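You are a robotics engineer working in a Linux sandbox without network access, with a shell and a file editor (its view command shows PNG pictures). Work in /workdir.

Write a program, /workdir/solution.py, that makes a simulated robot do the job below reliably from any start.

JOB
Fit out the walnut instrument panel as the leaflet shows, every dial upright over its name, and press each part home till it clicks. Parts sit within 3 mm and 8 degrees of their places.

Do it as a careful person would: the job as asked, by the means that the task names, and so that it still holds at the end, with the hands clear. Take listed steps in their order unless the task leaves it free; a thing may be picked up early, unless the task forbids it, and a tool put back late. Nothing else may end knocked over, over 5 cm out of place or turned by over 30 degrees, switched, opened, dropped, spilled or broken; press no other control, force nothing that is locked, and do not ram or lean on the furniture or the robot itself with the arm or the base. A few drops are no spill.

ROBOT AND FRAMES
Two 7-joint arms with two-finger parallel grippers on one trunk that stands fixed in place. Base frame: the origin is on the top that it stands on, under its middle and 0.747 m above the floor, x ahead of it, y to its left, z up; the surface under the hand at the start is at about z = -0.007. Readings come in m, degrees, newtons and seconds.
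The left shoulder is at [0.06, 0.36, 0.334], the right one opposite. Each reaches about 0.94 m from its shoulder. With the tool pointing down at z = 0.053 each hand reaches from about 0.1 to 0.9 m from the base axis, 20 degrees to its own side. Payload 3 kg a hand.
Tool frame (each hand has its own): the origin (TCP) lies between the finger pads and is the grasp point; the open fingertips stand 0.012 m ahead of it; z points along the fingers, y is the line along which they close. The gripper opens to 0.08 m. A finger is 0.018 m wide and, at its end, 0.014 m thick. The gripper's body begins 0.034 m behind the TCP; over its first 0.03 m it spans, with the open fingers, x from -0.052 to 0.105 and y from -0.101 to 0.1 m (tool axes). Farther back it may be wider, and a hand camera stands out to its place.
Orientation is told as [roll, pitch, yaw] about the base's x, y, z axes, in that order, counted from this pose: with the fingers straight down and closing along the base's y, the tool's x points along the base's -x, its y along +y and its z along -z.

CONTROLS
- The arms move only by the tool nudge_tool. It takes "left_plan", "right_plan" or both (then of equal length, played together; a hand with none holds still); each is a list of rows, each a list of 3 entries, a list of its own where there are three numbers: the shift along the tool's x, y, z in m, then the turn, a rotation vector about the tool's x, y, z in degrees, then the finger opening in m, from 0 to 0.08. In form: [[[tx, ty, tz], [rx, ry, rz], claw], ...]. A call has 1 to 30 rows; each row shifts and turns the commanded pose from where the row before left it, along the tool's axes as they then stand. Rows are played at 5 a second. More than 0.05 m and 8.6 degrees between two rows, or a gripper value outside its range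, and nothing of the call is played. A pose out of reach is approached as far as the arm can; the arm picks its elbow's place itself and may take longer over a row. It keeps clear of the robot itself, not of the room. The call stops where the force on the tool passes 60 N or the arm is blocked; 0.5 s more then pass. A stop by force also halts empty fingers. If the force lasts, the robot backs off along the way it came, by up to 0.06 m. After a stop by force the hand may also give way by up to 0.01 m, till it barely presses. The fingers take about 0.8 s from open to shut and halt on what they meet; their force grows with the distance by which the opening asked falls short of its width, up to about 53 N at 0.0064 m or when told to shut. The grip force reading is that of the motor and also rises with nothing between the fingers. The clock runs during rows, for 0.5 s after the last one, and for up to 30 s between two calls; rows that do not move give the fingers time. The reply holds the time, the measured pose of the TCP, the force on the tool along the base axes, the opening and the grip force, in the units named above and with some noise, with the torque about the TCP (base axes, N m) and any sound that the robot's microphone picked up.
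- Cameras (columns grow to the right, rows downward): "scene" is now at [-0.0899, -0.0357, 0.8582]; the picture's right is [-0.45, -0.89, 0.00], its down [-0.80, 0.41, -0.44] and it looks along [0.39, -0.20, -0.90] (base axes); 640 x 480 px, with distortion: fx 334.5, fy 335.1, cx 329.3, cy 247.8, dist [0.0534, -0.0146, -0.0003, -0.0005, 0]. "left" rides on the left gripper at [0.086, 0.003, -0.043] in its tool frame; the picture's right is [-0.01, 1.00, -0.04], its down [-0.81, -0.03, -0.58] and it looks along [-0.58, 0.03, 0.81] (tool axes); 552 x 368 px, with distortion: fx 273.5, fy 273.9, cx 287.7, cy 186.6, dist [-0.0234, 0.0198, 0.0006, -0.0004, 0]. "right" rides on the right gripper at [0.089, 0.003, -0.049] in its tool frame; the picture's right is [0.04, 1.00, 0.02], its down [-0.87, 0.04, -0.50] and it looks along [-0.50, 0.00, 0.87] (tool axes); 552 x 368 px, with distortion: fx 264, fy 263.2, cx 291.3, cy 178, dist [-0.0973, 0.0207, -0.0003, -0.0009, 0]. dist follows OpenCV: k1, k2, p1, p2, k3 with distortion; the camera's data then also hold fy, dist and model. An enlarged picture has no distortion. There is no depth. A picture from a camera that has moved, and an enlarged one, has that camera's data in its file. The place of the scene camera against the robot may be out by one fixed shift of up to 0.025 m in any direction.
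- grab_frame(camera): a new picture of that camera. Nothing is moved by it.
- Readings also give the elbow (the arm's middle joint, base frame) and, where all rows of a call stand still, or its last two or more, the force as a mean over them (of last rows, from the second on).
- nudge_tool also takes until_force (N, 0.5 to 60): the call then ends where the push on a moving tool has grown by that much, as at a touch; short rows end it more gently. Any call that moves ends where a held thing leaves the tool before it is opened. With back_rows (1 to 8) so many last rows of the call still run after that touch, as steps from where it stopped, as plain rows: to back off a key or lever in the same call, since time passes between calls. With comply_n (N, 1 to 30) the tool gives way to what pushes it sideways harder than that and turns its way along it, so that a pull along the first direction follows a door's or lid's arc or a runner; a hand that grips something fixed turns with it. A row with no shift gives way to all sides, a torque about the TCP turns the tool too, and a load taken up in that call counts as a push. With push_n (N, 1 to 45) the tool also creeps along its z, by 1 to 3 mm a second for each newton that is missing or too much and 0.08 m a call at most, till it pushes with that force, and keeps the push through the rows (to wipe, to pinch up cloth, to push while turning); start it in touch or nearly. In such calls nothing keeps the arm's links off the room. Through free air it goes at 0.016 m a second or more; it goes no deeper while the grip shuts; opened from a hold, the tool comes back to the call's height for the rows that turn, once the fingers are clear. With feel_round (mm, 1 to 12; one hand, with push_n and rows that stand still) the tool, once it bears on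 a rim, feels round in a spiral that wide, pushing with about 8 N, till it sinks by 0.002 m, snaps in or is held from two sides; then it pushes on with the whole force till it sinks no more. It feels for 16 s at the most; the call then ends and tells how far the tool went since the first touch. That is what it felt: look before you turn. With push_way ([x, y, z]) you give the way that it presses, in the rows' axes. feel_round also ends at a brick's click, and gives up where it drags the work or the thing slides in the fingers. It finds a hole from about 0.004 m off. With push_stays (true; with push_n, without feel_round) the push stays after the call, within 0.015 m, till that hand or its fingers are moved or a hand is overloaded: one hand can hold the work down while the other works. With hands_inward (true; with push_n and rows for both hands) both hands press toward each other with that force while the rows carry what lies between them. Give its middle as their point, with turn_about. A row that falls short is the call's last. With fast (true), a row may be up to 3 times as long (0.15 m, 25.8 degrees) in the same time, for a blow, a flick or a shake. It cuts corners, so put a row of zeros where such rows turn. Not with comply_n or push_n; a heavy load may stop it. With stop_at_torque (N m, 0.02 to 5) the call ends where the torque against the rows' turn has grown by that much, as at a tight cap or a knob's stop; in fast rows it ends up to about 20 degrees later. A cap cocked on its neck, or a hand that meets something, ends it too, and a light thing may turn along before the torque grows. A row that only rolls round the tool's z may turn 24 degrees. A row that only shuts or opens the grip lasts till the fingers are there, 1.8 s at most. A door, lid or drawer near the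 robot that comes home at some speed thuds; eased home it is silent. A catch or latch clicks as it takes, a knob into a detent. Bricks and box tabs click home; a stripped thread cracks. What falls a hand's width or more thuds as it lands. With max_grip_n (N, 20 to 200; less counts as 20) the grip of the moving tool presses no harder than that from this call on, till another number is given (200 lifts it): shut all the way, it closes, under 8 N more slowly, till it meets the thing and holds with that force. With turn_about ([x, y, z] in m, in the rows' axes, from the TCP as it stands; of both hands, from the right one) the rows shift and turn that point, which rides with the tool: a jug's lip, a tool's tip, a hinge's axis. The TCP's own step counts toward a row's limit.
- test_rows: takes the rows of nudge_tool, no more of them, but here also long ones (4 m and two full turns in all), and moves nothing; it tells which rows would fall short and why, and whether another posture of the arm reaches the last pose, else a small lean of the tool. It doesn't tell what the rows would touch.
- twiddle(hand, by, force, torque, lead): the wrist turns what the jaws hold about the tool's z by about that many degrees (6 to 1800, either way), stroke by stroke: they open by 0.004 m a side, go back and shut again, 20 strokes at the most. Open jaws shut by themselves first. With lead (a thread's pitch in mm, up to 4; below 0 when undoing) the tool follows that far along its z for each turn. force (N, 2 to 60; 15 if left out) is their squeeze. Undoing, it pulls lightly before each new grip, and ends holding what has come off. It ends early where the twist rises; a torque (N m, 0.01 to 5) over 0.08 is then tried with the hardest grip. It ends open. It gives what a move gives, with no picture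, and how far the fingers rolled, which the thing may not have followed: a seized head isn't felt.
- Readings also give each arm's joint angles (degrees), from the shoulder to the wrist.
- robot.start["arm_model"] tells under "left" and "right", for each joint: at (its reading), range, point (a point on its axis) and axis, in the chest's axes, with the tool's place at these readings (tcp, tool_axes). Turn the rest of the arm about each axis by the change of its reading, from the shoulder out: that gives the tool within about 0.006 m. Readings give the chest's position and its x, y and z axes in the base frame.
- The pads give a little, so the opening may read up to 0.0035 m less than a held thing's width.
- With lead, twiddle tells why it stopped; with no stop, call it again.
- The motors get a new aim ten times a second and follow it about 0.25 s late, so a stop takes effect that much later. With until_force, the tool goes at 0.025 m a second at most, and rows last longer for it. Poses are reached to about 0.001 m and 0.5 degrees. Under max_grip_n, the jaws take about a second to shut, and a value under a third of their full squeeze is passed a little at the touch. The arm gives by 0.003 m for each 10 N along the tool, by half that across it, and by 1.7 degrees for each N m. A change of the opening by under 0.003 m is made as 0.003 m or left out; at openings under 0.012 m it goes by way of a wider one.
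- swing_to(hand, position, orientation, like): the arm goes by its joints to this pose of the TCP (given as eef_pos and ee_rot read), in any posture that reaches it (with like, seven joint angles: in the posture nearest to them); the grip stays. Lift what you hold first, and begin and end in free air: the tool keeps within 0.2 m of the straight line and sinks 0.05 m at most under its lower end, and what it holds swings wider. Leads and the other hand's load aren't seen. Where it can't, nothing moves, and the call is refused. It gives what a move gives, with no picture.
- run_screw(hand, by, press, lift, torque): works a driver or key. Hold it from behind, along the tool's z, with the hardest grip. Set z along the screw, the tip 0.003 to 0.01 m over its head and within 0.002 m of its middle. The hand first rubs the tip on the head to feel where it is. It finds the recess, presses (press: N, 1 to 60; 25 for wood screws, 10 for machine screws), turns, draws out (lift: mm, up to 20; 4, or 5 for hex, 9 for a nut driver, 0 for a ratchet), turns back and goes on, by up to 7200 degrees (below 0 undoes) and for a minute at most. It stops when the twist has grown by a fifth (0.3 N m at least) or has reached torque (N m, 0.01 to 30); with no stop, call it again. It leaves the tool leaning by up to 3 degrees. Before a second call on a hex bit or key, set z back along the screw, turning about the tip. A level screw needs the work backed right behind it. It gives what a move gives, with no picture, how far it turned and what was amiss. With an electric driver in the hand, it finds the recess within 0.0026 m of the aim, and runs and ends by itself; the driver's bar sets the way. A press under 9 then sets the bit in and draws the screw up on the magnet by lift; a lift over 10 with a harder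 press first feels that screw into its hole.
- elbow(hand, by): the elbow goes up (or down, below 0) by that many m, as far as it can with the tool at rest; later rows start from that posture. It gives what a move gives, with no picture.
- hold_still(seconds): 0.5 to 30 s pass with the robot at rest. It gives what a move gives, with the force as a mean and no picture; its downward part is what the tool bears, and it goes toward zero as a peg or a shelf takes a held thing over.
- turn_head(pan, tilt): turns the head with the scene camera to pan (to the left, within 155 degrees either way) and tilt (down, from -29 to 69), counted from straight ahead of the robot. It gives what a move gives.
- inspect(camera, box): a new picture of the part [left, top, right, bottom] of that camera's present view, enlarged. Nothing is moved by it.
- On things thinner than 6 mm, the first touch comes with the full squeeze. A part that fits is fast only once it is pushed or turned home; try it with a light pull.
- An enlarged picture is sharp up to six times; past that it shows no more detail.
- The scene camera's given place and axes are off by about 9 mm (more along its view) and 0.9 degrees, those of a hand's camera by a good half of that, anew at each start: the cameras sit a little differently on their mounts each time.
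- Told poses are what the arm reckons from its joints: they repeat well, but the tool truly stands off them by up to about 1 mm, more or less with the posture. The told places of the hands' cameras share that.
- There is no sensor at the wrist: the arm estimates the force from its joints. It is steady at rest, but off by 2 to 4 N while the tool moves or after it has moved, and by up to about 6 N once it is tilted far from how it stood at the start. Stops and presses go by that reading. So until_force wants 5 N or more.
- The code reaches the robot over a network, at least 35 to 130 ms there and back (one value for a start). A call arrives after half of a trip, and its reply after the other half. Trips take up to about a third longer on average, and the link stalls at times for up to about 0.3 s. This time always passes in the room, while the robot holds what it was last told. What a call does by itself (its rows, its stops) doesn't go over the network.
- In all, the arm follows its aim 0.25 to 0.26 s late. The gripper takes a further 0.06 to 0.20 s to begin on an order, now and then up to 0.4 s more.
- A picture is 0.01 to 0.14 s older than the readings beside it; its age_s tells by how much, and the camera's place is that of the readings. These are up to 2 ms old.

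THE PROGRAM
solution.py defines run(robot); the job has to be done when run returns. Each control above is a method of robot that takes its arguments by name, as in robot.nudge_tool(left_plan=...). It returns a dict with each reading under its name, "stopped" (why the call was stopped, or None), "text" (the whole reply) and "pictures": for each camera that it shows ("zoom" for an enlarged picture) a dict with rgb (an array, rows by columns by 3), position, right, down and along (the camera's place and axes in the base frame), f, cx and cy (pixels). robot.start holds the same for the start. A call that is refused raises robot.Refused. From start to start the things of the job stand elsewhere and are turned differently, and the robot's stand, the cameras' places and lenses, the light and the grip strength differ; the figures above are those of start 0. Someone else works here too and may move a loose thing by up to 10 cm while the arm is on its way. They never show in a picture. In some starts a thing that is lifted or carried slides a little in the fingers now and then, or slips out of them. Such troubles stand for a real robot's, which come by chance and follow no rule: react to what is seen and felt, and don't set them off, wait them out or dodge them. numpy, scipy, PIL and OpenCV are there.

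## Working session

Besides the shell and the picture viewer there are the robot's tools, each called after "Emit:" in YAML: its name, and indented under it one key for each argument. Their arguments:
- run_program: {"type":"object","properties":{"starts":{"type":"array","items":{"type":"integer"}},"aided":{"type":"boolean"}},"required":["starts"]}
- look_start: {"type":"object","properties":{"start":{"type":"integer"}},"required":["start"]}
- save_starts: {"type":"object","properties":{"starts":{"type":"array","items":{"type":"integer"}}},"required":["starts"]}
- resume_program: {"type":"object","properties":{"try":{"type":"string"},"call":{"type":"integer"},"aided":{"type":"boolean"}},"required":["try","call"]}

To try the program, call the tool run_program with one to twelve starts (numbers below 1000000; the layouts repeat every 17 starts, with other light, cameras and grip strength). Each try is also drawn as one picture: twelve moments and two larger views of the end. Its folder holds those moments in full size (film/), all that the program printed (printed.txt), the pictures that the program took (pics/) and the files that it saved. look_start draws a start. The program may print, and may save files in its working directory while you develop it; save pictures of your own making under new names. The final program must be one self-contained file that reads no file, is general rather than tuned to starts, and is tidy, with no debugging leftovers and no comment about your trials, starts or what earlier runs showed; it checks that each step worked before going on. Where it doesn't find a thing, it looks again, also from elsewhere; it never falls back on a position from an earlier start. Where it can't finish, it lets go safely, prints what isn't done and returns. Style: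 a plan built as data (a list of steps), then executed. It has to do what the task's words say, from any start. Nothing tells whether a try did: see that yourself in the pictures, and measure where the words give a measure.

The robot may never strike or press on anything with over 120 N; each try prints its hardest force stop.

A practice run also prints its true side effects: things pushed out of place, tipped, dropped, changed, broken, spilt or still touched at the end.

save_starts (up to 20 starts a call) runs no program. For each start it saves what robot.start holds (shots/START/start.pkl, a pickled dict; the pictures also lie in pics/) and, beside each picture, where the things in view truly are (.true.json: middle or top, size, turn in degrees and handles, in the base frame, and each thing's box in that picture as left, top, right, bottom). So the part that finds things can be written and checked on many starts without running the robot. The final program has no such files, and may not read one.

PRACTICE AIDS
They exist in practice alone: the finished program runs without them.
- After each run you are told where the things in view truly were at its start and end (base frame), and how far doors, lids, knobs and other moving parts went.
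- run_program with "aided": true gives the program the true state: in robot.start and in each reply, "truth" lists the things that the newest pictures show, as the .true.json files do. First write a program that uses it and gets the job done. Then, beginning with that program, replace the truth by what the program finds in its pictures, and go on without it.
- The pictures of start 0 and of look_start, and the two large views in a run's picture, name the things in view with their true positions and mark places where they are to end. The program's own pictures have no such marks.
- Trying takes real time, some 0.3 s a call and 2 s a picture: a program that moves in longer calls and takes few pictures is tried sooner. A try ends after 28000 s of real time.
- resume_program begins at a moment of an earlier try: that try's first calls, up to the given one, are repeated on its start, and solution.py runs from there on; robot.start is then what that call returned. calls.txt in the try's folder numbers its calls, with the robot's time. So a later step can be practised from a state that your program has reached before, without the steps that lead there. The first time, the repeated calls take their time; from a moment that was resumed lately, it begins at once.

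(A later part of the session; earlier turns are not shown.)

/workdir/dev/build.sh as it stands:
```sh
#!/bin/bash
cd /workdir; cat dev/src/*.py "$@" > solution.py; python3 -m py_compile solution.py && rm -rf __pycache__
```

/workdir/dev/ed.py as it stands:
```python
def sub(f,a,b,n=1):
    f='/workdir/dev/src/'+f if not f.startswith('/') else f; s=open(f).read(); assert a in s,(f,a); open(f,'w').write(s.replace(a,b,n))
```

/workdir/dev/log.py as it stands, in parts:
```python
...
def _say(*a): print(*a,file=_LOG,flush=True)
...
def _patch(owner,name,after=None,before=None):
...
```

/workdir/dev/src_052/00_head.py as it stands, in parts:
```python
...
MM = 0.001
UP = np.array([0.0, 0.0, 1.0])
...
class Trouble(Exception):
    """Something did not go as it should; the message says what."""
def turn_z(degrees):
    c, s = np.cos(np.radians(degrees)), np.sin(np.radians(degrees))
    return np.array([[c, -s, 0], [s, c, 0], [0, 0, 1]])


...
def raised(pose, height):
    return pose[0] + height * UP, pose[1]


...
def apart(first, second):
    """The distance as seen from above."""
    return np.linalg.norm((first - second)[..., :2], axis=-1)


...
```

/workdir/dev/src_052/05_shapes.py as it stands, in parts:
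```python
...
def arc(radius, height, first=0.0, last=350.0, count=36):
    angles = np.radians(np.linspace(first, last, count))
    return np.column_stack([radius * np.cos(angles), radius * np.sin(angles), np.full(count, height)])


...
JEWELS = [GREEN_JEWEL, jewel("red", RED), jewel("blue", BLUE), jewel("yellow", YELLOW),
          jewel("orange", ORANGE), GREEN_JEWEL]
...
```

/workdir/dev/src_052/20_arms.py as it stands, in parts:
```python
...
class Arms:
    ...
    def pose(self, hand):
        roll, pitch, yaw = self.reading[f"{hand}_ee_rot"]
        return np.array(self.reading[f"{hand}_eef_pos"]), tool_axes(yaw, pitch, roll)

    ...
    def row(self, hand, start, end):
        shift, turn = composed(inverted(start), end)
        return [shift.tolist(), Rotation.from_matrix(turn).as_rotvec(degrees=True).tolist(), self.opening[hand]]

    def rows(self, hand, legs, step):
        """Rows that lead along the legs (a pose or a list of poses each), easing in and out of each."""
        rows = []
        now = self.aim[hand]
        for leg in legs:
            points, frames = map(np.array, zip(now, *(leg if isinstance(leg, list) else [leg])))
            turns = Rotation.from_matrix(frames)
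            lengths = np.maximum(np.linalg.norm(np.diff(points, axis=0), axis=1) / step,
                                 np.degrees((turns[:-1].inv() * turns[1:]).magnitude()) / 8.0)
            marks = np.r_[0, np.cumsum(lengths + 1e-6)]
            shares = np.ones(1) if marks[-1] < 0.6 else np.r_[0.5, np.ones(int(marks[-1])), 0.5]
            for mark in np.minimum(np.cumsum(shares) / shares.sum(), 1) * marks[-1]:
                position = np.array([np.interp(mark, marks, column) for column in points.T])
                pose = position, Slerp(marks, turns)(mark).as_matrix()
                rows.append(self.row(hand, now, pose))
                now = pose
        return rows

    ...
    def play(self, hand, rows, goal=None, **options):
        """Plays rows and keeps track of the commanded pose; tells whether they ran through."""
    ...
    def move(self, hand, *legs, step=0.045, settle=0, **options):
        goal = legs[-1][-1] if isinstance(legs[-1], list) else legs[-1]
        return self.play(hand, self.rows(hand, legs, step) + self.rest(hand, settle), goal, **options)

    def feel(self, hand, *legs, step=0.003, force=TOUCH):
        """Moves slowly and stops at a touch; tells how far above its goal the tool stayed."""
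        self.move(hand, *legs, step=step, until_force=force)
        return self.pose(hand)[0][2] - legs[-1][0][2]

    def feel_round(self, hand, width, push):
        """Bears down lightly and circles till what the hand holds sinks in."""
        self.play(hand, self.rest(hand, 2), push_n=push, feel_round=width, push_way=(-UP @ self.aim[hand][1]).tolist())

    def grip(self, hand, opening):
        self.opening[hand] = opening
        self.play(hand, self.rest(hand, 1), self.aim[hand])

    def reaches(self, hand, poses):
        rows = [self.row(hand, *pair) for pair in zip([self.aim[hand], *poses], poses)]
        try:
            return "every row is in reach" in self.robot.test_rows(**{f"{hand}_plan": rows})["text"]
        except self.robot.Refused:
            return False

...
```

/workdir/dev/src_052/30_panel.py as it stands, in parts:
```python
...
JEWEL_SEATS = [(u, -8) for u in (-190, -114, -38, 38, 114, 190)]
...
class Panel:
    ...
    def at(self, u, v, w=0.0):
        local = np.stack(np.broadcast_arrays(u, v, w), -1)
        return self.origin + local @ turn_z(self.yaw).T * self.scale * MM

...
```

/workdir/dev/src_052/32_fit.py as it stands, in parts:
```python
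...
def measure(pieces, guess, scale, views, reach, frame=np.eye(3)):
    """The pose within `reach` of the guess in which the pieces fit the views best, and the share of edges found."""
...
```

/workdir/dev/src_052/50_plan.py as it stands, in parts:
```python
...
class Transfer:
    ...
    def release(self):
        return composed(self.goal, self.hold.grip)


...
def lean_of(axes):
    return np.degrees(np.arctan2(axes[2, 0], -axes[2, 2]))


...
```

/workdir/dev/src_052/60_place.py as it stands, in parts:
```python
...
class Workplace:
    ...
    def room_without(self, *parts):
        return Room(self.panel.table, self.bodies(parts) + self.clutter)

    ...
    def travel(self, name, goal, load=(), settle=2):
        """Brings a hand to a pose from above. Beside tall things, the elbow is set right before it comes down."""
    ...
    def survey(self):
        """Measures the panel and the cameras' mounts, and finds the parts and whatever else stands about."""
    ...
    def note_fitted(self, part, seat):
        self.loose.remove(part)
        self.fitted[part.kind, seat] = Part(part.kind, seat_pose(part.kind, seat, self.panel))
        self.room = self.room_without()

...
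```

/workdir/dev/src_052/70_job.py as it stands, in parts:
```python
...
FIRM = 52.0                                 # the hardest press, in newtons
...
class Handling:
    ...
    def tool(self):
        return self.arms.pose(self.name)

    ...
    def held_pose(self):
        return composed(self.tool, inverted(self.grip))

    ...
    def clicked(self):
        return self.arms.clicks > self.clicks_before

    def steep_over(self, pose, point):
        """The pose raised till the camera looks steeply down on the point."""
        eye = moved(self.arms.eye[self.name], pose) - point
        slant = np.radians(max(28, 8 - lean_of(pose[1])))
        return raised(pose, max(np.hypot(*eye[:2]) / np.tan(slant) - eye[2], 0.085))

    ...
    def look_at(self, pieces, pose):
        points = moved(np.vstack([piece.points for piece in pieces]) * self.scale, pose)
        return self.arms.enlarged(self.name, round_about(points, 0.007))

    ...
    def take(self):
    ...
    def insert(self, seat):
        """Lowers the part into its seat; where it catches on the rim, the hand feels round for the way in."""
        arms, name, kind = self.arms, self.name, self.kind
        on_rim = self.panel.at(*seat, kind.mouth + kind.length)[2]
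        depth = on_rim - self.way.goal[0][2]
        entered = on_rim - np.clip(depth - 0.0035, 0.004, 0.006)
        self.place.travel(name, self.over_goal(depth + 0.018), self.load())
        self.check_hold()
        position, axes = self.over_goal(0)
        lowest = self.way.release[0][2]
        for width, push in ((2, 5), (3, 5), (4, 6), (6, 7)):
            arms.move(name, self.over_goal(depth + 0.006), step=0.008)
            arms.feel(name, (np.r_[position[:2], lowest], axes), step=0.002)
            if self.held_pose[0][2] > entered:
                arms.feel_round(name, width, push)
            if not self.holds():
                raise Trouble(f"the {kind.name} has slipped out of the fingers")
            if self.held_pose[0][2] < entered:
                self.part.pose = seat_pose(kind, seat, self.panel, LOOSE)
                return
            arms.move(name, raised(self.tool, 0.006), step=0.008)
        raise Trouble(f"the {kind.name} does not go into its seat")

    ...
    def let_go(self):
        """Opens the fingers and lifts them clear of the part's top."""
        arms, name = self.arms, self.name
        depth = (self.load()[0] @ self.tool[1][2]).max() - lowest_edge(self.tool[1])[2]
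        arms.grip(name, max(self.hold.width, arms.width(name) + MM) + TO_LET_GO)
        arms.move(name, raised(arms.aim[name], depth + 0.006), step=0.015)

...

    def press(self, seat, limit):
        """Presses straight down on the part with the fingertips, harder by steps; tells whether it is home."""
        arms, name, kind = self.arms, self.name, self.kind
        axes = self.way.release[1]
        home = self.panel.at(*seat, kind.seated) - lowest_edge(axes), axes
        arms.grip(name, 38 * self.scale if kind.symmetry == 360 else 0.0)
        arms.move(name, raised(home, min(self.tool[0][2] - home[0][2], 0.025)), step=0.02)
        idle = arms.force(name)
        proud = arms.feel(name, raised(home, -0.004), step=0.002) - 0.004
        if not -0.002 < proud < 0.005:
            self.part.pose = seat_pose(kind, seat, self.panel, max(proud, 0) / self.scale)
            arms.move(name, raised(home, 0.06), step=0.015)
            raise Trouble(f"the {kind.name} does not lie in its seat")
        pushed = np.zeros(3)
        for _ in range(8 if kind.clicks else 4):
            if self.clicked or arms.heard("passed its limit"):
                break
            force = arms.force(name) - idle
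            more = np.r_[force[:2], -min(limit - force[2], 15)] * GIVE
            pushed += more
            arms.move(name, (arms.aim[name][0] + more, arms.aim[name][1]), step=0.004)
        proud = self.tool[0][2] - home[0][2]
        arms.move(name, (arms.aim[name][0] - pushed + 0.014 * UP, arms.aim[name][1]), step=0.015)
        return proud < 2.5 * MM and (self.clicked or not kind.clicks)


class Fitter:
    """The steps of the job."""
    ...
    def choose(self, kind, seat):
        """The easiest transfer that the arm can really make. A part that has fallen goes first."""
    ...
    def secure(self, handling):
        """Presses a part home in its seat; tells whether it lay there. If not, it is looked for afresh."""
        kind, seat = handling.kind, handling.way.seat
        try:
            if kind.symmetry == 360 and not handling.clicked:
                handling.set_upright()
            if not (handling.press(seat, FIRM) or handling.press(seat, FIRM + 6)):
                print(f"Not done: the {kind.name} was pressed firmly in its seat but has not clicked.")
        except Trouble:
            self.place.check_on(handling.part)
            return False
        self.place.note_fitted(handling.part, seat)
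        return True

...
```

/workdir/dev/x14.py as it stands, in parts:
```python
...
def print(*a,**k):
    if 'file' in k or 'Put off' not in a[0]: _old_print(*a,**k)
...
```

```bash
cd /workdir; n=$(grep -n "== black rocker" runs/054_start66/log.txt | head -1 | cut -d: -f1); sed -n "$((n-42)),$((n))p" runs/054_start66/log.txt | cut -c1-220; grep -n "measure check_hold" runs/054_start66/log.txt | grep -i "jewel\|ferrule" | cut -c1-170; sed -n '/def check_on/,/^    def [a-z_]*(/p;/def lose/,/^    def [a-z_]*(/p;/def note_fitted/,/^    def [a-z_]*(/p' dev/src/60_place.py
```

```text
   389.4 r n2 [299.7 -136.0 102.6] [-12 5 0]  F[-2 4 6] w17.7/21   
   390.4 r n2 [302.0 -136.1 101.8] [-12 5 -0]  F[0 -2 3] w17.7/21   
   391.4 r n2 [300.3 -132.6 101.7] [-12 5 0]  F[3 -1 5] w17.7/21   
   392.3 r n2 [297.3 -134.8 101.5] [-12 5 0]  F[2 1 3] w17.7/21   
   393.7 r n4 [298.0 -134.7 101.5] [-12 5 -0] e[0.7 0.1 1.5] F[-0 0 4] w17.7/21 {'until_force': 8.0}  
   394.9 r n3 [298.3 -134.1 112.1] [-12 5 0] e[0.3 0.6 -0.7] F[2 -0 -1] w17.7/21   
  insert
   396.5 r n5 [297.6 -134.9 124.6] [-12 5 0] e[-0.2 -0.5 -0.2] F[1 -1 1] w17.7/20   
  check_hold
   measure check_hold [0.0 0.2 0.0] [0.0 0.0 0.0] share 0.12 TRUE blue warning jewel d[-5 1 8] yaw -31.0/-12 tilt 33
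   measure check_hold [0.8 0.2 2.1] [0.0 0.6 0.0] share 0.17 TRUE blue warning jewel d[-6 1 6] yaw -31.0/-12 tilt 33
   397.8 r n3 [297.5 -134.5 112.6] [-13 5 0] e[-0.3 0.1 -0.2] F[3 0 0] w17.7/21   
   400.1 r n15 [297.9 -134.7 101.4] [-13 5 -0] e[0.1 -0.1 16.0] F[1 -0 -0] w17.7/21 {'until_force': 8.0} stopped in row 9 (right hand): TOUCH 
   417.3 r n2 [298.6 -135.6 90.0] [-11 5 -0]  F[-0 1 5] w17.7/21 {'push_n': 5, 'feel_round': 2, 'push_way': [-0.08889429686644151, 0.001738418725060989, 0.9960395483538578]}  {'the right tool went since the first touch':
  let_go
   418.7 r n1 [298.4 -135.8 89.9] [-11 5 -0] e[-0.2 -0.2 -0.1] F[1 0 0] w25.7/0   
   419.9 r n3 [297.9 -135.8 107.6] [-12 5 -0] e[-0.6 -0.1 -1.9] F[0 2 -2] w25.7/0   
  press
   420.9 r n1 [298.0 -135.7 107.9] [-12 5 -0] e[-0.2 0.0 -0.7] F[-0 1 -2] w0.0/17   
   421.6 r n1 [290.2 -132.3 107.9] [-13 6 0] e[0.1 0.3 0.0] F[2 -1 -1] w0.0/16   
   423.5 r n8 [290.6 -132.0 101.3] [-13 6 0] e[0.5 0.6 6.4] F[1 1 2] w0.0/17 {'until_force': 8.0} stopped in row 7 (right hand): TOUCH 
   424.7 r n3 [290.5 -131.8 101.1] [-13 6 0] e[0.2 -0.2 4.0] F[-1 -2 12] w0.0/17   
   425.9 r n3 [290.5 -131.8 100.9] [-13 5 0] e[0.6 0.2 4.0] F[-2 -5 23] w0.0/16   
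   427.1 r n3 [290.4 -132.0 100.8] [-13 5 0] e[0.7 0.6 4.1] F[-5 -4 35] w0.0/16   
   428.3 r n3 [290.4 -132.1 100.7] [-13 5 0] e[1.4 0.5 4.1] F[-5 -5 46] w0.0/16   
   429.0 r n1 [290.4 -132.1 100.6] [-13 4 1] e[1.4 0.9 1.4] F[-0 -3 50] w0.0/17   
   429.8 r n1 [290.4 -132.1 100.6] [-13 4 1] e[1.2 0.8 1.1] F[-0 -2 50] w0.0/16   
   430.6 r n1 [290.3 -132.1 100.6] [-13 4 1] e[1.0 0.8 0.9] F[1 0 49] w0.0/16   
   431.4 r n1 [290.3 -132.1 100.6] [-13 4 1] e[0.8 0.2 1.0] F[3 -2 52] w0.0/17   
   432.8 r n4 [291.0 -132.1 114.8] [-13 6 0] e[-4.7 -2.6 -18.9] F[1 1 -1] w0.0/16   
  press
   433.5 r n1 [291.1 -132.0 114.8] [-13 6 0] e[0.1 0.1 0.0] F[1 1 -1] w0.0/17   
   434.3 r n1 [289.8 -132.3 114.6] [-12 6 -0] e[-0.3 0.3 -0.2] F[0 -2 0] w0.0/16   
   436.9 r n11 [289.8 -132.1 101.6] [-13 6 -0] e[-0.3 0.5 6.7] F[0 -1 1] w0.0/16 {'until_force': 8.0} stopped in row 10 (right hand): TOUCH 
   438.1 r n3 [289.8 -132.1 101.1] [-13 6 0] e[0.0 -0.2 3.7] F[-3 -2 11] w0.0/16   
   439.3 r n3 [289.7 -132.0 100.8] [-13 6 0] e[0.6 0.1 3.9] F[-8 -3 24] w0.0/17   
   440.5 r n3 [289.7 -131.8 100.7] [-13 5 0] e[1.6 0.5 4.1] F[-3 -6 35] w0.0/16   
   441.6 r n3 [289.6 -131.8 100.6] [-13 5 0] e[0.6 0.9 4.1] F[-6 -6 46] w0.0/17   
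   442.6 r n2 [289.6 -132.1 100.5] [-13 5 1] e[1.3 0.6 3.2] F[-7 -2 55] w0.0/17   
   443.4 r n1 [289.5 -132.1 100.4] [-13 5 1] e[1.3 0.2 0.8] F[0 -4 56] w0.0/17   
   444.4 r n1 [289.6 -132.1 100.9] [-13 4 1] e[0.8 0.6 1.5] F[2 -1 3] w0.0/0  stopped in row 1 (right hand): the force on the tool passed its limit at 61 N (the readings are from after the 
   445.8 r n4 [295.2 -129.9 135.5] [-13 5 1] e[-0.2 -0.4 -1.0] F[1 -0 -1] w0.0/0   
== black rocker (57, -53) right direct cost 4.7 grip [90 34 -0] spin 0 from [411 -578 30] width 24.8
154:   measure check_hold [-0.0 0.0 0.0] [-0.0 0.1 -0.0] share 0.61 TRUE blue warning jewel d[-1 1 -0] yaw -14.0/-13 tilt 1
155:   measure check_hold [-0.4 0.0 0.4] [0.0 0.4 -0.0] share 0.67 TRUE blue warning jewel d[-0 1 -1] yaw -14.0/-13 tilt 1
166:   measure check_hold [-0.0 -0.1 0.0] [-0.0 -0.0 -0.0] share 0.62 TRUE blue warning jewel d[-1 0 1] yaw -14.0/-13 tilt 5
167:   measure check_hold [-0.4 -0.1 0.3] [-0.0 -0.4 -0.0] share 0.64 TRUE blue warning jewel d[-1 0 0] yaw -14.0/-13 tilt 5
177:   measure check_hold [-0.1 -0.1 -0.0] [-0.0 0.0 0.0] share 0.56 TRUE blue warning jewel d[-2 0 0] yaw -14.0/-13 tilt 4
178:   measure check_hold [-0.7 0.1 1.0] [-0.0 2.3 0.0] share 0.63 TRUE blue warning jewel d[-1 0 -1] yaw -14.0/-13 tilt 4
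189:   measure check_hold [0.1 0.1 -0.0] [-0.0 0.0 -0.0] share 0.50 TRUE blue warning jewel d[-2 0 1] yaw -14.0/-12 tilt 3
190:   measure check_hold [0.4 0.1 -0.3] [-0.0 -0.0 -0.0] share 0.51 TRUE blue warning jewel d[-2 0 1] yaw -14.0/-12 tilt 3
209:   measure check_hold [0.0 -0.2 0.0] [-0.0 0.0 -0.0] share 0.25 TRUE blue warning jewel d[-3 0 2] yaw -17.0/-12 tilt 10
210:   measure check_hold [0.8 0.0 1.2] [-0.0 0.8 -0.0] share 0.49 TRUE blue warning jewel d[-3 0 1] yaw -17.0/-12 tilt 10
229:   measure check_hold [0.1 -0.1 0.0] [-0.0 -0.0 -0.0] share 0.13 TRUE blue warning jewel d[-4 1 4] yaw -23.0/-13 tilt 17
230:   measure check_hold [0.7 0.2 2.0] [0.0 1.0 -0.0] share 0.28 TRUE blue warning jewel d[-4 0 2] yaw -23.0/-13 tilt 17
249:   measure check_hold [0.0 0.2 0.0] [0.0 0.0 0.0] share 0.14 TRUE blue warning jewel d[-4 0 5] yaw -28.0/-12 tilt 20
250:   measure check_hold [1.3 0.0 2.9] [0.0 0.2 -0.0] share 0.16 TRUE blue warning jewel d[-6 1 2] yaw -28.0/-12 tilt 20
269:   measure check_hold [0.0 0.0 0.0] [-0.0 0.0 0.0] share 0.07 TRUE blue warning jewel d[-5 1 6] yaw -30.0/-13 tilt 25
270:   measure check_hold [1.8 0.0 4.1] [0.0 -0.7 -0.0] share 0.17 TRUE blue warning jewel d[-7 1 2] yaw -30.0/-13 tilt 25
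288:   measure check_hold [0.0 0.2 0.0] [0.0 0.0 0.0] share 0.12 TRUE blue warning jewel d[-5 1 8] yaw -31.0/-12 tilt 33
289:   measure check_hold [0.8 0.2 2.1] [0.0 0.6 0.0] share 0.17 TRUE blue warning jewel d[-6 1 6] yaw -31.0/-12 tilt 33
458:   measure check_hold [-0.3 -0.5 -0.1] [-0.0 0.2 -0.0] share 0.73 TRUE chrome choke ferrule d[-1 0 -0] yaw -28.0/-50 tilt 1
459:   measure check_hold [-0.0 -0.5 -0.3] [0.0 0.4 -0.0] share 0.74 TRUE chrome choke ferrule d[-1 1 0] yaw -28.0/-50 tilt 1
468:   measure check_hold [0.7 0.1 0.2] [0.0 -0.2 -0.0] share 0.74 TRUE chrome choke ferrule d[-1 1 -1] yaw -29.0/-50 tilt 0
469:   measure check_hold [0.5 0.1 0.3] [0.0 -0.2 -0.0] share 0.72 TRUE chrome choke ferrule d[-1 0 -1] yaw -29.0/-50 tilt 0
483:   measure check_hold [0.2 0.0 0.0] [0.0 -0.2 -0.0] share 0.30 TRUE chrome choke ferrule d[-2 1 -0] yaw -33.0/-50 tilt 1
484:   measure check_hold [-0.2 0.5 0.7] [0.0 0.9 -0.0] share 0.79 TRUE chrome choke ferrule d[-2 1 -1] yaw -33.0/-50 tilt 1
503:   measure check_hold [0.0 0.1 0.0] [0.0 -0.0 0.0] share 0.13 TRUE chrome choke ferrule d[-3 2 2] yaw -34.0/-50 tilt 9
504:   measure check_hold [0.1 -0.2 1.9] [0.0 0.2 -0.0] share 0.36 TRUE chrome choke ferrule d[-2 2 0] yaw -34.0/-50 tilt 9
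523:   measure check_hold [-0.2 0.1 -0.0] [-0.0 0.0 0.0] share 0.13 TRUE chrome choke ferrule d[-3 2 4] yaw -34.0/-50 tilt 12
524:   measure check_hold [1.1 -0.3 2.1] [0.0 3.3 -0.0] share 0.38 TRUE chrome choke ferrule d[-3 3 1] yaw -34.0/-50 tilt 12
543:   measure check_hold [-0.2 0.3 -0.0] [0.0 0.1 -0.0] share 0.16 TRUE chrome choke ferrule d[-3 2 5] yaw -35.0/-51 tilt 15
544:   measure check_hold [1.4 0.1 3.6] [0.0 0.5 -0.0] share 0.39 TRUE chrome choke ferrule d[-4 3 1] yaw -35.0/-51 tilt 15
563:   measure check_hold [-0.1 -0.0 -0.0] [0.0 0.0 -0.0] share 0.28 TRUE chrome choke ferrule d[-4 3 5] yaw -35.0/-50 tilt 19
564:   measure check_hold [0.3 0.0 -1.3] [0.0 1.4 -0.0] share 0.30 TRUE chrome choke ferrule d[-4 3 7] yaw -35.0/-50 tilt 19
583:   measure check_hold [-0.1 0.1 -0.0] [0.0 0.0 -0.0] share 0.21 TRUE chrome choke ferrule d[-4 2 6] yaw -35.0/-51 tilt 20
584:   measure check_hold [-0.0 0.2 -1.4] [0.0 -0.1 -0.0] share 0.30 TRUE chrome choke ferrule d[-4 2 7] yaw -35.0/-51 tilt 20
600:   measure check_hold [0.0 0.1 0.0] [0.0 -0.0 -0.0] share 0.26 TRUE chrome choke ferrule d[-3 2 6] yaw -35.0/-50 tilt 18
601:   measure check_hold [1.4 0.1 3.8] [0.0 1.5 -0.0] share 0.31 TRUE chrome choke ferrule d[-4 3 3] yaw -35.0/-50 tilt 18
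    def note_fitted(self, part, seat):
        self.loose.remove(part)
        self.fitted[part.kind, seat] = Part(part.kind, seat_pose(part.kind, seat, self.panel))
        self.room = self.room_without()

    def lose(self, part, spot):
    def lose(self, part, spot):
        """Gives a part up as missing, last seen at this spot."""
        self.loose.remove(part)
        self.lost[part.kind] = part
        self.leads[part.kind] = [spot, spot, *self.quarters(spot)]
        self.ruled_out[part.kind] = []

    def check_on(self, part):
    def check_on(self, part):
        """Sees how a part has come to rest that was set down on edge."""
        self.room = self.room_without()
        self.lose(part, part.middle)
        self.examine(part)

    def search(self, kind):
```

```bash
cd /workdir && cat > dev/x17.py <<'EOF'

# spirals compared under a weak grip, part squared again between the trials
def wriggle(A,h,width,pre,drop):
    start,axes=A.pose(h)
    spiral=start+arc(1,0,0,1080,25)*np.linspace(0.8,width,25)[:,None]*MM-pre*MM*UP
    for i,stretch in enumerate(np.array_split(spiral,12)):
        poses=[(p,axes) for p in stretch]
        if not A.play(h,[A.row(h,*q) for q in zip([A.aim[h],*poses],poses)]): return 'STOP'
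        A.aim[h]=poses[-1]
        if A.pose(h)[0][2]<start[2]-drop*MM: return i
    return 'no'
def run(robot):
    _CTX['cap']=9000
    F=Fitter(robot); F.survey(); W,A=F.place,F.arms; P=W.panel
    for kind,seat in ((JEWELS[2],JEWEL_SEATS[3]),(JEWELS[1],JEWEL_SEATS[5])):
        H=F.choose(kind,seat)
        H.take(); W.room=W.room_without(H.part); h=H.name
        rim=P.at(*seat,kind.mouth+kind.length)[2]; depth=rim-H.way.goal[0][2]
        H.insert(seat); good,ax=H.tool
        for method in ((2.5,1.3),(1.6,0.9),None):
            o=''
            for a in range(0,360,45):
                off=turn_z(a+10)[:,0]*0.0015; low=good[2]+depth-0.010
                A.move(h,raised((good,ax),depth+0.006),raised((good+off*3,ax),depth+0.012),raised((good+off,ax),depth+0.006),step=0.008)
                A.feel(h,(np.r_[(good+off)[:2],low],ax),step=0.002)
                if H.tool[0][2]>low+0.002:
                    z=(rim-H.held_pose[0][2])*1000; s=H.tool[0]; r=''
                    if method:
                        r=wriggle(A,h,3.2,*method); A.feel(h,H.tool,(np.r_[H.tool[0][:2],low],ax),step=0.002)
                    else: A.feel_round(h,2,5)
                    o+=' [%.1f %s d%.1f %s]'%(z,r,apart(s,good)*1000,'OK' if H.tool[0][2]<low+0.002 else 'FAIL %.1f'%((rim-H.held_pose[0][2])*1000))
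                else: o+=' in'
                if H.tool[0][2]>low+0.002:
                    A.move(h,raised(H.tool,0.006),step=0.008)
                    try: H.insert(seat)
                    except Trouble as t: print(o,t); return
                A.feel(h,(good,ax),step=0.002,force=12); A.grip(h,0.026); A.move(h,(good,ax)); A.grip(h,0.0)
            print(kind.name,h,'lean %.0f'%lean_of(ax),method,o)
        H.let_go(); W.note_fitted(H.part,seat)
EOF
dev/build.sh dev/log.py dev/x17.py; sed -n '/def examine(/,/def lose/p' dev/src/60_place.py; sed -n '/^def located/,/^def [a-z_]*(/p' dev/src/3*.py; grep -n "showing" -A6 dev/src/33_search.py | head -30
```

```text
    def examine(self, guess):
        """Looks from several sides at a supposed part and notes how it truly rests; tells whether it is there."""
        def hidden(eye):
            return 1 - room.in_sight(spot + arc(0.012, 0.005, 0, 315, 8), eye).mean()

        arms, kind, spot = self.arms, guess.kind, guess.middle
        name, room = self.handiest(spot, 0.5), self.solid_room()
        views = [arms.enlarged(name, round_about(spot[None], kind.length / 2 * MM + 0.02))
                 for turn, pitch in ((-60, -8), (0, 22), (0, 48), (60, -8))
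                 if self.face(name, spot, 0.22, bearing(spot - arms.limb[name].shoulder) + turn, pitch, hidden)]
        for view in views:
            view.room = room
        part = recognised(guess, views, self.panel, self.supports()) if len(views) > 1 else None
        if part is None or self.taken(part.middle) or room.buries(part.middle):
            return False
        self.loose.append(part)
        self.lost.pop(kind, None)
        self.room = self.room_without()
        return True


def located(part, scale, views, reach):
    """The true pose of a part that stands within `reach` millimetres of its supposed place, and how sure that is."""
    kind = part.kind
    pose, share = measure(part.showing, part.pose, scale, views, (*reach, 0, 0, 4 * reach[0] * (kind.symmetry == 180)))
    if kind.symmetry == 360 and part.upright:
        pose, agreement = dial_turned(kind, pose, scale, views[0])
        share = min(share, agreement)
    return pose, share


def examined(part, scale, views):
109:    def showing(self):
110-        return self.kind.head if self.upright else self.kind.pieces
111-
112-    def body(self, scale):
113-        return moved(self.kind.points * scale * MM, self.pose)
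114-
115-
--
119:    pose, share = measure(part.showing, part.pose, scale, views, (*reach, 0, 0, 4 * reach[0] * (kind.symmetry == 180)))
120-    if kind.symmetry == 360 and part.upright:
121-        pose, agreement = dial_turned(kind, pose, scale, views[0])
122-        share = min(share, agreement)
123-    return pose, share
124-
125-
```

Emit:
run_program:
  starts: [66,65]
  aided: true

```text
start 66: the program ran to its end; ended at 881 s after 551 calls; force stops 0; side effects: the hand isn't clear of dp jewel; picture: runs/055_start66/film.png
truly, at the start (base frame, m): cream choke pull middle [0.44, 0.15, 0.029], turned -47.0 degrees; fuel gauge middle [0.337, 0.255, 0.016], turned -31.0 degrees; oil gauge middle [0.474, 0.288, 0.021], turned -98.0 degrees; volt gauge middle [0.358, 0.147, 0.023], turned -61.0 degrees; green warning jewel middle [0.257, -0.553, 0.022], turned 146.0 degrees; red warning jewel middle [0.241, -0.508, 0.022], turned -69.0 degrees; blue warning jewel middle [0.314, -0.584, 0.022], turned -21.0 degrees; yellow warning jewel middle [0.297, -0.539, 0.022], turned 53.0 degrees; orange warning jewel middle [0.281, -0.493, 0.022], turned 27.0 degrees; green warning jewel middle [0.273, -0.599, 0.022], turned 93.0 degrees; black dash rocker middle [0.41, -0.579, 0.013], turned 117.0 degrees; red dash rocker middle [0.478, -0.476, 0.013], turned 70.0 degrees; black dash rocker middle [0.377, -0.53, 0.013], turned -79.0 degrees; black dash rocker middle [0.426, -0.459, 0.013], turned -93.0 degrees; chrome choke ferrule middle [0.481, 0.163, 0.033], turned 25.0 degrees; fluted dash knob middle [0.587, -0.477, 0.005], turned -48.0 degrees
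truly, at the end (base frame, m): cream choke pull middle [0.44, 0.15, 0.029], turned -47.0 degrees; fuel gauge middle [0.337, 0.255, 0.016], turned -31.0 degrees; oil gauge middle [0.474, 0.288, 0.021], turned -98.0 degrees; dash clock middle [0.242, 0.14, 0.025], turned -105.0 degrees; volt gauge middle [0.358, 0.147, 0.023], turned -61.0 degrees; green warning jewel middle [0.257, -0.553, 0.022], turned 146.0 degrees; red warning jewel middle [0.307, -0.38, 0.067], turned -80.0 degrees; blue warning jewel middle [0.301, -0.217, 0.067], turned -27.0 degrees; yellow warning jewel middle [0.297, -0.539, 0.022], turned 53.0 degrees; orange warning jewel middle [0.281, -0.493, 0.022], turned 27.0 degrees; green warning jewel middle [0.273, -0.599, 0.022], turned 93.0 degrees; black dash rocker middle [0.41, -0.579, 0.013], turned 117.0 degrees; red dash rocker middle [0.478, -0.476, 0.013], turned 70.0 degrees; black dash rocker middle [0.377, -0.53, 0.013], turned -79.0 degrees; black dash rocker middle [0.426, -0.459, 0.013], turned -93.0 degrees; chrome choke ferrule middle [0.481, 0.163, 0.033], turned 25.0 degrees
blue jewel right lean 18 (2.5, 1.3)  [0.9 1 d1.9 OK] [1.1 1 d1.5 OK] [1.0 2 d1.6 OK] [2.4 2 d1.2 OK] in [1.4 1 d1.3 OK] [0.6 4 d1.8 OK] [1.3 1 d1.0 OK]
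blue jewel right lean 18 (1.6, 0.9)  [0.5 5 d2.0 OK] [0.8 1 d1.8 FAIL 2.2] [0.1 2 d1.6 OK] in in [-0.5 4 d1.5 OK] [0.6 4 d1.4 OK] [0.6 1 d1.2 FAIL 1.8]
blue jewel right lean 18 None  [0.1  d1.7 OK] [-0.0  d2.1 OK] [0.9  d1.7 OK] in in [1.0  d0.7 OK] [0.3  d1.9 OK] [-0.8  d1.2 OK]
red jewel right lean 30 (2.5, 1.3)  [1.2 5 d1.3 OK] [-0.2 5 d2.1 OK] [1.0 2 d0.6 OK] [2.1 0 d0.6 OK] in [0.8 0 d1.1 OK] [1.2 4 d1.4 OK] [0.9 3 d1.4 OK]
red jewel right lean 30 (1.6, 0.9)  [-0.1 5 d2.3 FAIL 1.5] [0.7 2 d1.7 OK] [0.3 3 d1.4 OK] [1.5 0 d1.3 OK] [1.3 0 d0.9 OK] [1.6 0 d0.7 OK] [0.2 0 d1.8 OK] [-0.0 4 d2.1 FAIL 1.3]
red jewel right lean 30 None  [0.1  d2.6 OK] [0.0  d1.2 OK] [-0.2  d1.6 OK] in in [1.1  d1.2 OK] in [0.6  d1.9 OK]

start 65: the program ran to its end; ended at 845 s after 543 calls; force stops 0; side effects: the hand isn't clear of dp jewel; picture: runs/055_start65/film.png
truly, at the start (base frame, m): cream choke pull middle [0.308, 0.144, 0.03], turned 78.0 degrees; fuel gauge middle [0.551, 0.103, 0.018], turned -25.0 degrees; oil gauge middle [0.159, 0.139, 0.022], turned -89.0 degrees; dash clock middle [0.407, 0.116, 0.026], turned -82.0 degrees; water gauge middle [0.501, 0.237, 0.02], turned -116.0 degrees; volt gauge middle [0.355, 0.228, 0.024], turned -66.0 degrees; green warning jewel middle [0.237, -0.47, 0.023], turned -21.0 degrees; red warning jewel middle [0.263, -0.524, 0.023], turned 19.0 degrees; blue warning jewel middle [0.212, -0.556, 0.023], turned 9.0 degrees; yellow warning jewel middle [0.25, -0.567, 0.023], turned 162.0 degrees; orange warning jewel middle [0.225, -0.513, 0.023], turned 159.0 degrees; green warning jewel middle [0.275, -0.481, 0.023], turned 0.0 degrees; black dash rocker middle [0.435, -0.537, 0.014], turned 85.0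 degrees; red dash rocker middle [0.44, -0.474, 0.014], turned 114.0 degrees; black dash rocker middle [0.389, -0.447, 0.014], turned -41.0 degrees; black dash rocker middle [0.643, -0.428, 0.014], turned -58.0 degrees
truly, at the end (base frame, m): cream choke pull middle [0.308, 0.144, 0.03], turned 78.0 degrees; fuel gauge middle [0.551, 0.103, 0.018], turned -25.0 degrees; dash clock middle [0.407, 0.116, 0.026], turned -82.0 degrees; water gauge middle [0.501, 0.237, 0.02], turned -116.0 degrees; volt gauge middle [0.355, 0.228, 0.024], turned -66.0 degrees; green warning jewel middle [0.237, -0.47, 0.023], turned -21.0 degrees; red warning jewel middle [0.363, -0.366, 0.065], turned 27.0 degrees; blue warning jewel middle [0.345, -0.216, 0.065], turned 22.0 degrees; yellow warning jewel middle [0.251, -0.567, 0.023], turned 162.0 degrees; orange warning jewel middle [0.225, -0.513, 0.023], turned 159.0 degrees; green warning jewel middle [0.275, -0.481, 0.023], turned 0.0 degrees; black dash rocker middle [0.435, -0.537, 0.014], turned 85.0 degrees; red dash rocker middle [0.44, -0.474, 0.014], turned 114.0 degrees; black dash rocker middle [0.389, -0.447, 0.014], turned -41.0 degrees; black dash rocker middle [0.643, -0.428, 0.014], turned -58.0 degrees; chrome choke ferrule middle [0.327, 0.109, 0.033], turned 37.0 degrees
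blue jewel right lean 26 (2.5, 1.3)  [1.5 2 d1.4 OK] [-0.1 1 d1.8 OK] [0.3 2 d1.4 OK] [0.7 2 d1.2 OK] [0.9 0 d1.4 OK] [0.1 8 d1.6 OK] [0.4 0 d1.2 OK] [0.0 11 d1.4 FAIL 1.6]
blue jewel right lean 26 (1.6, 0.9)  [-0.5 1 d2.0 OK] [-1.4 2 d1.1 OK] [-0.4 3 d2.1 OK] [0.4 0 d0.8 OK] [-0.1 7 d1.3 OK] [0.8 2 d0.9 OK] [-0.3 0 d1.7 OK] [-0.0 1 d1.3 OK]
blue jewel right lean 26 None  [-1.1  d1.6 OK] [-0.4  d1.7 OK] [0.3  d1.3 OK] [-0.4  d1.0 OK] [0.4  d1.1 OK] [-0.6  d0.6 OK] [-0.1  d1.6 OK] [-1.4  d1.3 OK]
red jewel right lean 22 (2.5, 1.3)  [-0.1 1 d1.8 OK] [0.0 2 d1.3 OK] [0.2 2 d1.7 OK] [1.4 0 d0.8 OK] in [0.4 4 d1.5 OK] [0.8 0 d0.9 OK] [0.3 2 d1.7 OK]
red jewel right lean 22 (1.6, 0.9)  [1.0 2 d0.7 OK] [0.8 2 d1.9 OK] [0.8 2 d1.0 OK] in in [1.5 0 d0.5 OK] [0.5 0 d1.2 OK] [-0.1 5 d1.9 OK]
red jewel right lean 22 None  [-0.1  d1.9 OK] [0.1  d1.3 OK] [0.5  d1.1 OK] [1.1  d0.7 OK] [1.7  d0.9 OK] [1.0  d1.1 OK] [-0.1  d1.2 OK] [-0.2  d1.7 OK]
```

```bash
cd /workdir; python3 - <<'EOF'
exec(open('dev/ed.py').read())
sub('20_arms.py','''    def grip(self, hand, opening):
''','''    def rub_round(self, hand, width, lowest):
        """Circles likewise, but then sinks slowly and no lower than given, so that the fingers strike nothing."""
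        start, axes = self.pose(hand)
        spiral = start + (arc(1, 0, 0, 1035, 24) * np.linspace([0.8], [width + 1.2], 24) - 2.5 * UP) * MM
        for points in np.split(spiral, 12):
            poses = [(point, axes) for point in points]
            if not self.play(hand, self.rows_through(hand, poses)):
                return
            self.aim[hand] = poses[-1]
            if self.pose(hand)[0][2] < start[2] - 1.3 * MM:
                break
        position = self.pose(hand)[0]
        self.feel(hand, (position, axes), (np.r_[position[:2], lowest], axes), step=0.002)

    def grip(self, hand, opening):
''')
sub('20_arms.py','''    def rows(self, hand, legs, step):
''','''    def rows_through(self, hand, poses):
        return [self.row(hand, *pair) for pair in zip([self.aim[hand], *poses], poses)]

    def rows(self, hand, legs, step):
''')
sub('20_arms.py','''        rows = [self.row(hand, *pair) for pair in zip([self.aim[hand], *poses], poses)]
        try:''','''        rows = self.rows_through(hand, poses)
        try:''')
sub('70_job.py','''            if self.held_pose[0][2] > entered:
                arms.feel_round(name, width, push)
''','''            caught = self.held_pose[0][2] > entered
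            if caught and fingers_first:
                arms.rub_round(name, width, lowest)
            elif caught:
                arms.feel_round(name, width, push)
''')
sub('70_job.py','''        lowest = self.way.release[0][2]
''','''        lowest = self.way.release[0][2]
        fingers_first = max(kind.holds) > kind.seated       # they would meet the panel before the part is home
''')
sub('70_job.py','''    def press(self, seat, limit):
''','''    def check_seat(self):
        """Looks whether the part lies in its seat at all."""
        kind, resting = self.kind, self.part.pose
        self.arms.opening[self.name] = self.hold.opening
        self.place.travel(self.name, self.steep_over(self.way.release, resting[0]))
        view = self.look_at(kind.head, resting)
        if measure(kind.head, resting, self.panel.scale, [view], (1, 1, 1.5, 0, 0, 0))[1] < 0.35:
            raise Trouble(f"the {kind.name} does not lie in its seat")

    def press(self, seat, limit):
''')
sub('70_job.py','''            if not (handling.press(seat, FIRM) or handling.press(seat, FIRM + 6)):
                print(f"Not done: the {kind.name} was pressed firmly in its seat but has not clicked.")
''','''            if not handling.press(seat, FIRM):
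                handling.check_seat()
                if not handling.press(seat, FIRM + 6):
                    print(f"Not done: the {kind.name} was pressed firmly in its seat but has not clicked.")
''')
EOF
grep -c "^  press" runs/05[03]_start*/log.txt | tr '\n' ' '; sed -n '/    def travel/,/    def face/p' dev/src/60_place.py | head -70
```

```text
runs/050_start64/log.txt:19 runs/050_start65/log.txt:19 runs/050_start66/log.txt:19 runs/050_start67/log.txt:19 runs/050_start68/log.txt:19 runs/050_start69/log.txt:19 runs/050_start70/log.txt:19 runs/050_start71/log.txt:19 runs/050_start72/log.txt:19 runs/050_start73/log.txt:19 runs/053_start77/log.txt:19 runs/053_start78/log.txt:19 runs/053_start79/log.txt:19 runs/053_start80/log.txt:19 runs/053_start81/log.txt:19 runs/053_start82/log.txt:19 runs/053_start83/log.txt:19 runs/053_start84/log.txt:19 runs/053_start85/log.txt:19 runs/053_start86/log.txt:19 runs/053_start87/log.txt:19 runs/053_start88/log.txt:19     def travel(self, name, goal, load=(), settle=2):
        """Brings a hand to a pose from above. Beside tall things, the elbow is set right before it comes down."""
        def arrives(pose):
            legs = hand.route(self.room, arms.aim[name], pose)
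            there = arms.move(name, *legs, step=0.025 if load else 0.045, settle=settle)
            if arms.reading["stopped"]:
                raise Trouble(f"the {name} hand was {arms.reading['stopped']}")
            there = there or np.linalg.norm(arms.pose(name)[0] - pose[0]) < 3 * MM
            arms.raise_elbow(name, 0.1 if there and not tight else 0.025)
            return there

        arms = self.arms
        self.make_way_for(name)
        self.working = name
        hand = Hand(arms, name, max(arms.opening[name], arms.width(name)), load)
        walled = self.room.walled(hand.sweep(goal)).any()
        before = hand.limb.drawn_in(goal, INNER_REACH) if walled else goal
        lift = self.room.lift(hand.sweep(before))
        tight = walled or lift > min(self.room.lift(moved(hand.points, goal)), 0.1)
        stops = [raised(before, lift), goal] if tight and apart(arms.aim[name][0], goal[0]) > 0.01 else [goal]
        for stop in stops:
            if not (arrives(stop) or arrives(stop)):
                raise Trouble(f"the {name} hand cannot reach that far")

    def park(self, name, settle=0):
        """Takes a hand out of the way, high over its own side of the bench."""
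        arms, rest = self.arms, (np.array([0.31, 0.43 * SIDE[name], 0.7]), tool_axes(0, 18))
        for _ in range(4):
            try:
                self.travel(name, rest, settle=settle)
                self.working = None
                return
            except Trouble:
                if arms.pose(name)[0][2] > TALLEST + 0.08:
                    arms.swing(name, rest)
                else:
                    arms.work_free(name)
        raise Trouble(f"the {name} arm is caught")

    def face(self, name, target, distance, yaw, pitch, hidden=lambda eye: 0):
```

```bash
cd /workdir && cat > dev/x18.py <<'EOF'

# look at every pressed part, and at a spot beside it
def _looked(r,H,seat,limit):
    out=[]
    keep=H.part.pose
    for off in (0,0.009):
        H.part.pose=(keep[0]+[off,off,0],keep[1])
        try: H.check_seat(); out.append('yes')
        except Trouble as t: out.append(str(t)[-22:])
    H.part.pose=keep
    _say('   SEAT',H.kind.name,out)
_patch(Handling,'press',_looked)
EOF
dev/build.sh dev/log.py dev/x18.py
```

```text
(no output)
```

Emit:
run_program:
  starts: [84,70,66]
  aided: true

```text
start 84: the program ran to its end; ended at 1086 s after 610 calls; force stops 0; side effects: none; picture: runs/056_start84/film.png
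truly, at the start (base frame, m): cream choke pull middle [0.514, 0.173, 0.032], turned -15.0 degrees; fuel gauge middle [0.476, 0.014, 0.02], turned -83.0 degrees; oil gauge middle [0.254, 0.173, 0.024], turned -105.0 degrees; dash clock middle [0.252, 0.085, 0.028], turned -83.0 degrees; green warning jewel middle [0.243, -0.526, 0.025], turned 6.0 degrees; red warning jewel middle [0.228, -0.617, 0.025], turned 110.0 degrees; blue warning jewel middle [0.236, -0.572, 0.025], turned -130.0 degrees; yellow warning jewel middle [0.187, -0.611, 0.025], turned 125.0 degrees; orange warning jewel middle [0.195, -0.565, 0.025], turned 55.0 degrees; green warning jewel middle [0.177, -0.515, 0.025], turned -167.0 degrees; black dash rocker middle [0.34, -0.485, 0.016], turned -78.0 degrees; red dash rocker middle [0.452, -0.42, 0.016], turned -79.0 degrees; black dash rocker middle [0.299, -0.652, 0.016], turned -91.0 degrees; black dash rocker middle [0.388, -0.575, 0.016], turned -110.0 degrees; chrome choke ferrule middle [0.508, 0.214, 0.036], turned 177.0 degrees; fluted dash knob middle [0.425, -0.488, 0.008], turned -118.0 degrees
truly, at the end (base frame, m): cream choke pull middle [0.24, -0.215, 0.072], turned 0.0 degrees; fuel gauge middle [0.348, -0.062, 0.061], turned -92.0 degrees; oil gauge middle [0.345, -0.14, 0.057], turned -91.0 degrees; dash clock middle [0.343, -0.219, 0.053], turned -91.0 degrees; water gauge middle [0.34, -0.297, 0.059], turned -93.0 degrees; volt gauge middle [0.337, -0.375, 0.055], turned -92.0 degrees; green warning jewel middle [0.294, -0.021, 0.068], turned 52.0 degrees; red warning jewel middle [0.291, -0.099, 0.068], turned 141.0 degrees; blue warning jewel middle [0.288, -0.178, 0.068], turned -130.0 degrees; yellow warning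 jewel middle [0.286, -0.256, 0.068], turned -145.0 degrees; orange warning jewel middle [0.283, -0.334, 0.068], turned 100.0 degrees; green warning jewel middle [0.28, -0.413, 0.068], turned -138.0 degrees; black dash rocker middle [0.236, -0.333, 0.068], turned -92.0 degrees; red dash rocker middle [0.243, -0.156, 0.068], turned -92.0 degrees; black dash rocker middle [0.238, -0.274, 0.068], turned -93.0 degrees; black dash rocker middle [0.245, -0.098, 0.068], turned -92.0 degrees

start 70: the program ran to its end; ended at 966 s after 577 calls; force stops 1, the hardest at 60 N; side effects: none; picture: runs/056_start70/film.png
truly, at the start (base frame, m): cream choke pull middle [0.537, 0.379, 0.027], turned 19.0 degrees; fuel gauge middle [0.318, 0.434, 0.016], turned -60.0 degrees; oil gauge middle [0.204, 0.362, 0.02], turned -64.0 degrees; dash clock middle [0.216, 0.291, 0.023], turned -72.0 degrees; water gauge middle [0.463, 0.322, 0.018], turned -100.0 degrees; volt gauge middle [0.34, 0.331, 0.021], turned -87.0 degrees; green warning jewel middle [0.325, -0.322, 0.021], turned -152.0 degrees; red warning jewel middle [0.362, -0.327, 0.021], turned 54.0 degrees; blue warning jewel middle [0.367, -0.285, 0.021], turned 19.0 degrees; yellow warning jewel middle [0.33, -0.281, 0.021], turned -29.0 degrees; orange warning jewel middle [0.358, -0.368, 0.021], turned -35.0 degrees; green warning jewel middle [0.321, -0.364, 0.021], turned -143.0 degrees; black dash rocker middle [0.431, -0.242, 0.013], turned -91.0 degrees; red dash rocker middle [0.431, -0.293, 0.013], turned -107.0 degrees; black dash rocker middle [0.422, -0.362, 0.013], turned -61.0 degrees; black dash rocker middle [0.522, -0.253, 0.013], turned -118.0 degrees
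truly, at the end (base frame, m): cream choke pull middle [0.255, 0.013, 0.064], turned 19.0 degrees; fuel gauge middle [0.341, 0.158, 0.053], turned -88.0 degrees; oil gauge middle [0.344, 0.087, 0.05], turned -89.0 degrees; dash clock middle [0.347, 0.017, 0.046], turned -88.0 degrees; water gauge middle [0.35, -0.054, 0.051], turned -87.0 degrees; volt gauge middle [0.354, -0.125, 0.048], turned -86.0 degrees; green warning jewel middle [0.305, -0.163, 0.06], turned -152.0 degrees; red warning jewel middle [0.292, 0.12, 0.06], turned 24.0 degrees; blue warning jewel middle [0.295, 0.05, 0.06], turned 49.0 degrees; yellow warning jewel middle [0.299, -0.021, 0.06], turned -29.0 degrees; orange warning jewel middle [0.302, -0.092, 0.06], turned -18.0 degrees; green warning jewel middle [0.289, 0.191, 0.06], turned 173.0 degrees; black dash rocker middle [0.257, -0.041, 0.059], turned -87.0 degrees; red dash rocker middle [0.253, 0.065, 0.059], turned -87.0 degrees; black dash rocker middle [0.25, 0.118, 0.059], turned -87.0 degrees; black dash rocker middle [0.26, -0.094, 0.059], turned -87.0 degrees

start 66: the program ran to its end; ended at 1165 s after 643 calls; force stops 0; side effects: none; picture: runs/056_start66/film.png
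truly, at the start (base frame, m): cream choke pull middle [0.44, 0.15, 0.029], turned -47.0 degrees; fuel gauge middle [0.337, 0.255, 0.016], turned -31.0 degrees; oil gauge middle [0.474, 0.288, 0.021], turned -98.0 degrees; volt gauge middle [0.358, 0.147, 0.023], turned -61.0 degrees; green warning jewel middle [0.257, -0.553, 0.022], turned 146.0 degrees; red warning jewel middle [0.241, -0.508, 0.022], turned -69.0 degrees; blue warning jewel middle [0.314, -0.584, 0.022], turned -21.0 degrees; yellow warning jewel middle [0.297, -0.539, 0.022], turned 53.0 degrees; orange warning jewel middle [0.281, -0.493, 0.022], turned 27.0 degrees; green warning jewel middle [0.273, -0.599, 0.022], turned 93.0 degrees; black dash rocker middle [0.41, -0.579, 0.013], turned 117.0 degrees; red dash rocker middle [0.478, -0.476, 0.013], turned 70.0 degrees; black dash rocker middle [0.377, -0.53, 0.013], turned -79.0 degrees; black dash rocker middle [0.426, -0.459, 0.013], turned -93.0 degrees; chrome choke ferrule middle [0.481, 0.163, 0.033], turned 25.0 degrees; fluted dash knob middle [0.587, -0.477, 0.005], turned -48.0 degrees
truly, at the end (base frame, m): cream choke pull middle [0.25, -0.177, 0.072], turned -47.0 degrees; fuel gauge middle [0.35, -0.009, 0.06], turned -88.0 degrees; oil gauge middle [0.353, -0.091, 0.055], turned -87.0 degrees; dash clock middle [0.357, -0.173, 0.051], turned -87.0 degrees; water gauge middle [0.36, -0.255, 0.058], turned -88.0 degrees; volt gauge middle [0.363, -0.337, 0.053], turned -87.0 degrees; green warning jewel middle [0.307, -0.38, 0.067], turned 161.0 degrees; red warning jewel middle [0.294, -0.053, 0.067], turned -23.0 degrees; blue warning jewel middle [0.297, -0.134, 0.067], turned 9.0 degrees; yellow warning jewel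 middle [0.3, -0.216, 0.067], turned 53.0 degrees; orange warning jewel middle [0.303, -0.298, 0.067], turned 102.0 degrees; green warning jewel middle [0.29, 0.029, 0.067], turned 93.0 degrees; black dash rocker middle [0.253, -0.239, 0.067], turned 92.0 degrees; red dash rocker middle [0.248, -0.116, 0.067], turned 92.0 degrees; black dash rocker middle [0.255, -0.3, 0.067], turned -88.0 degrees; black dash rocker middle [0.245, -0.055, 0.067], turned -87.0 degrees
```

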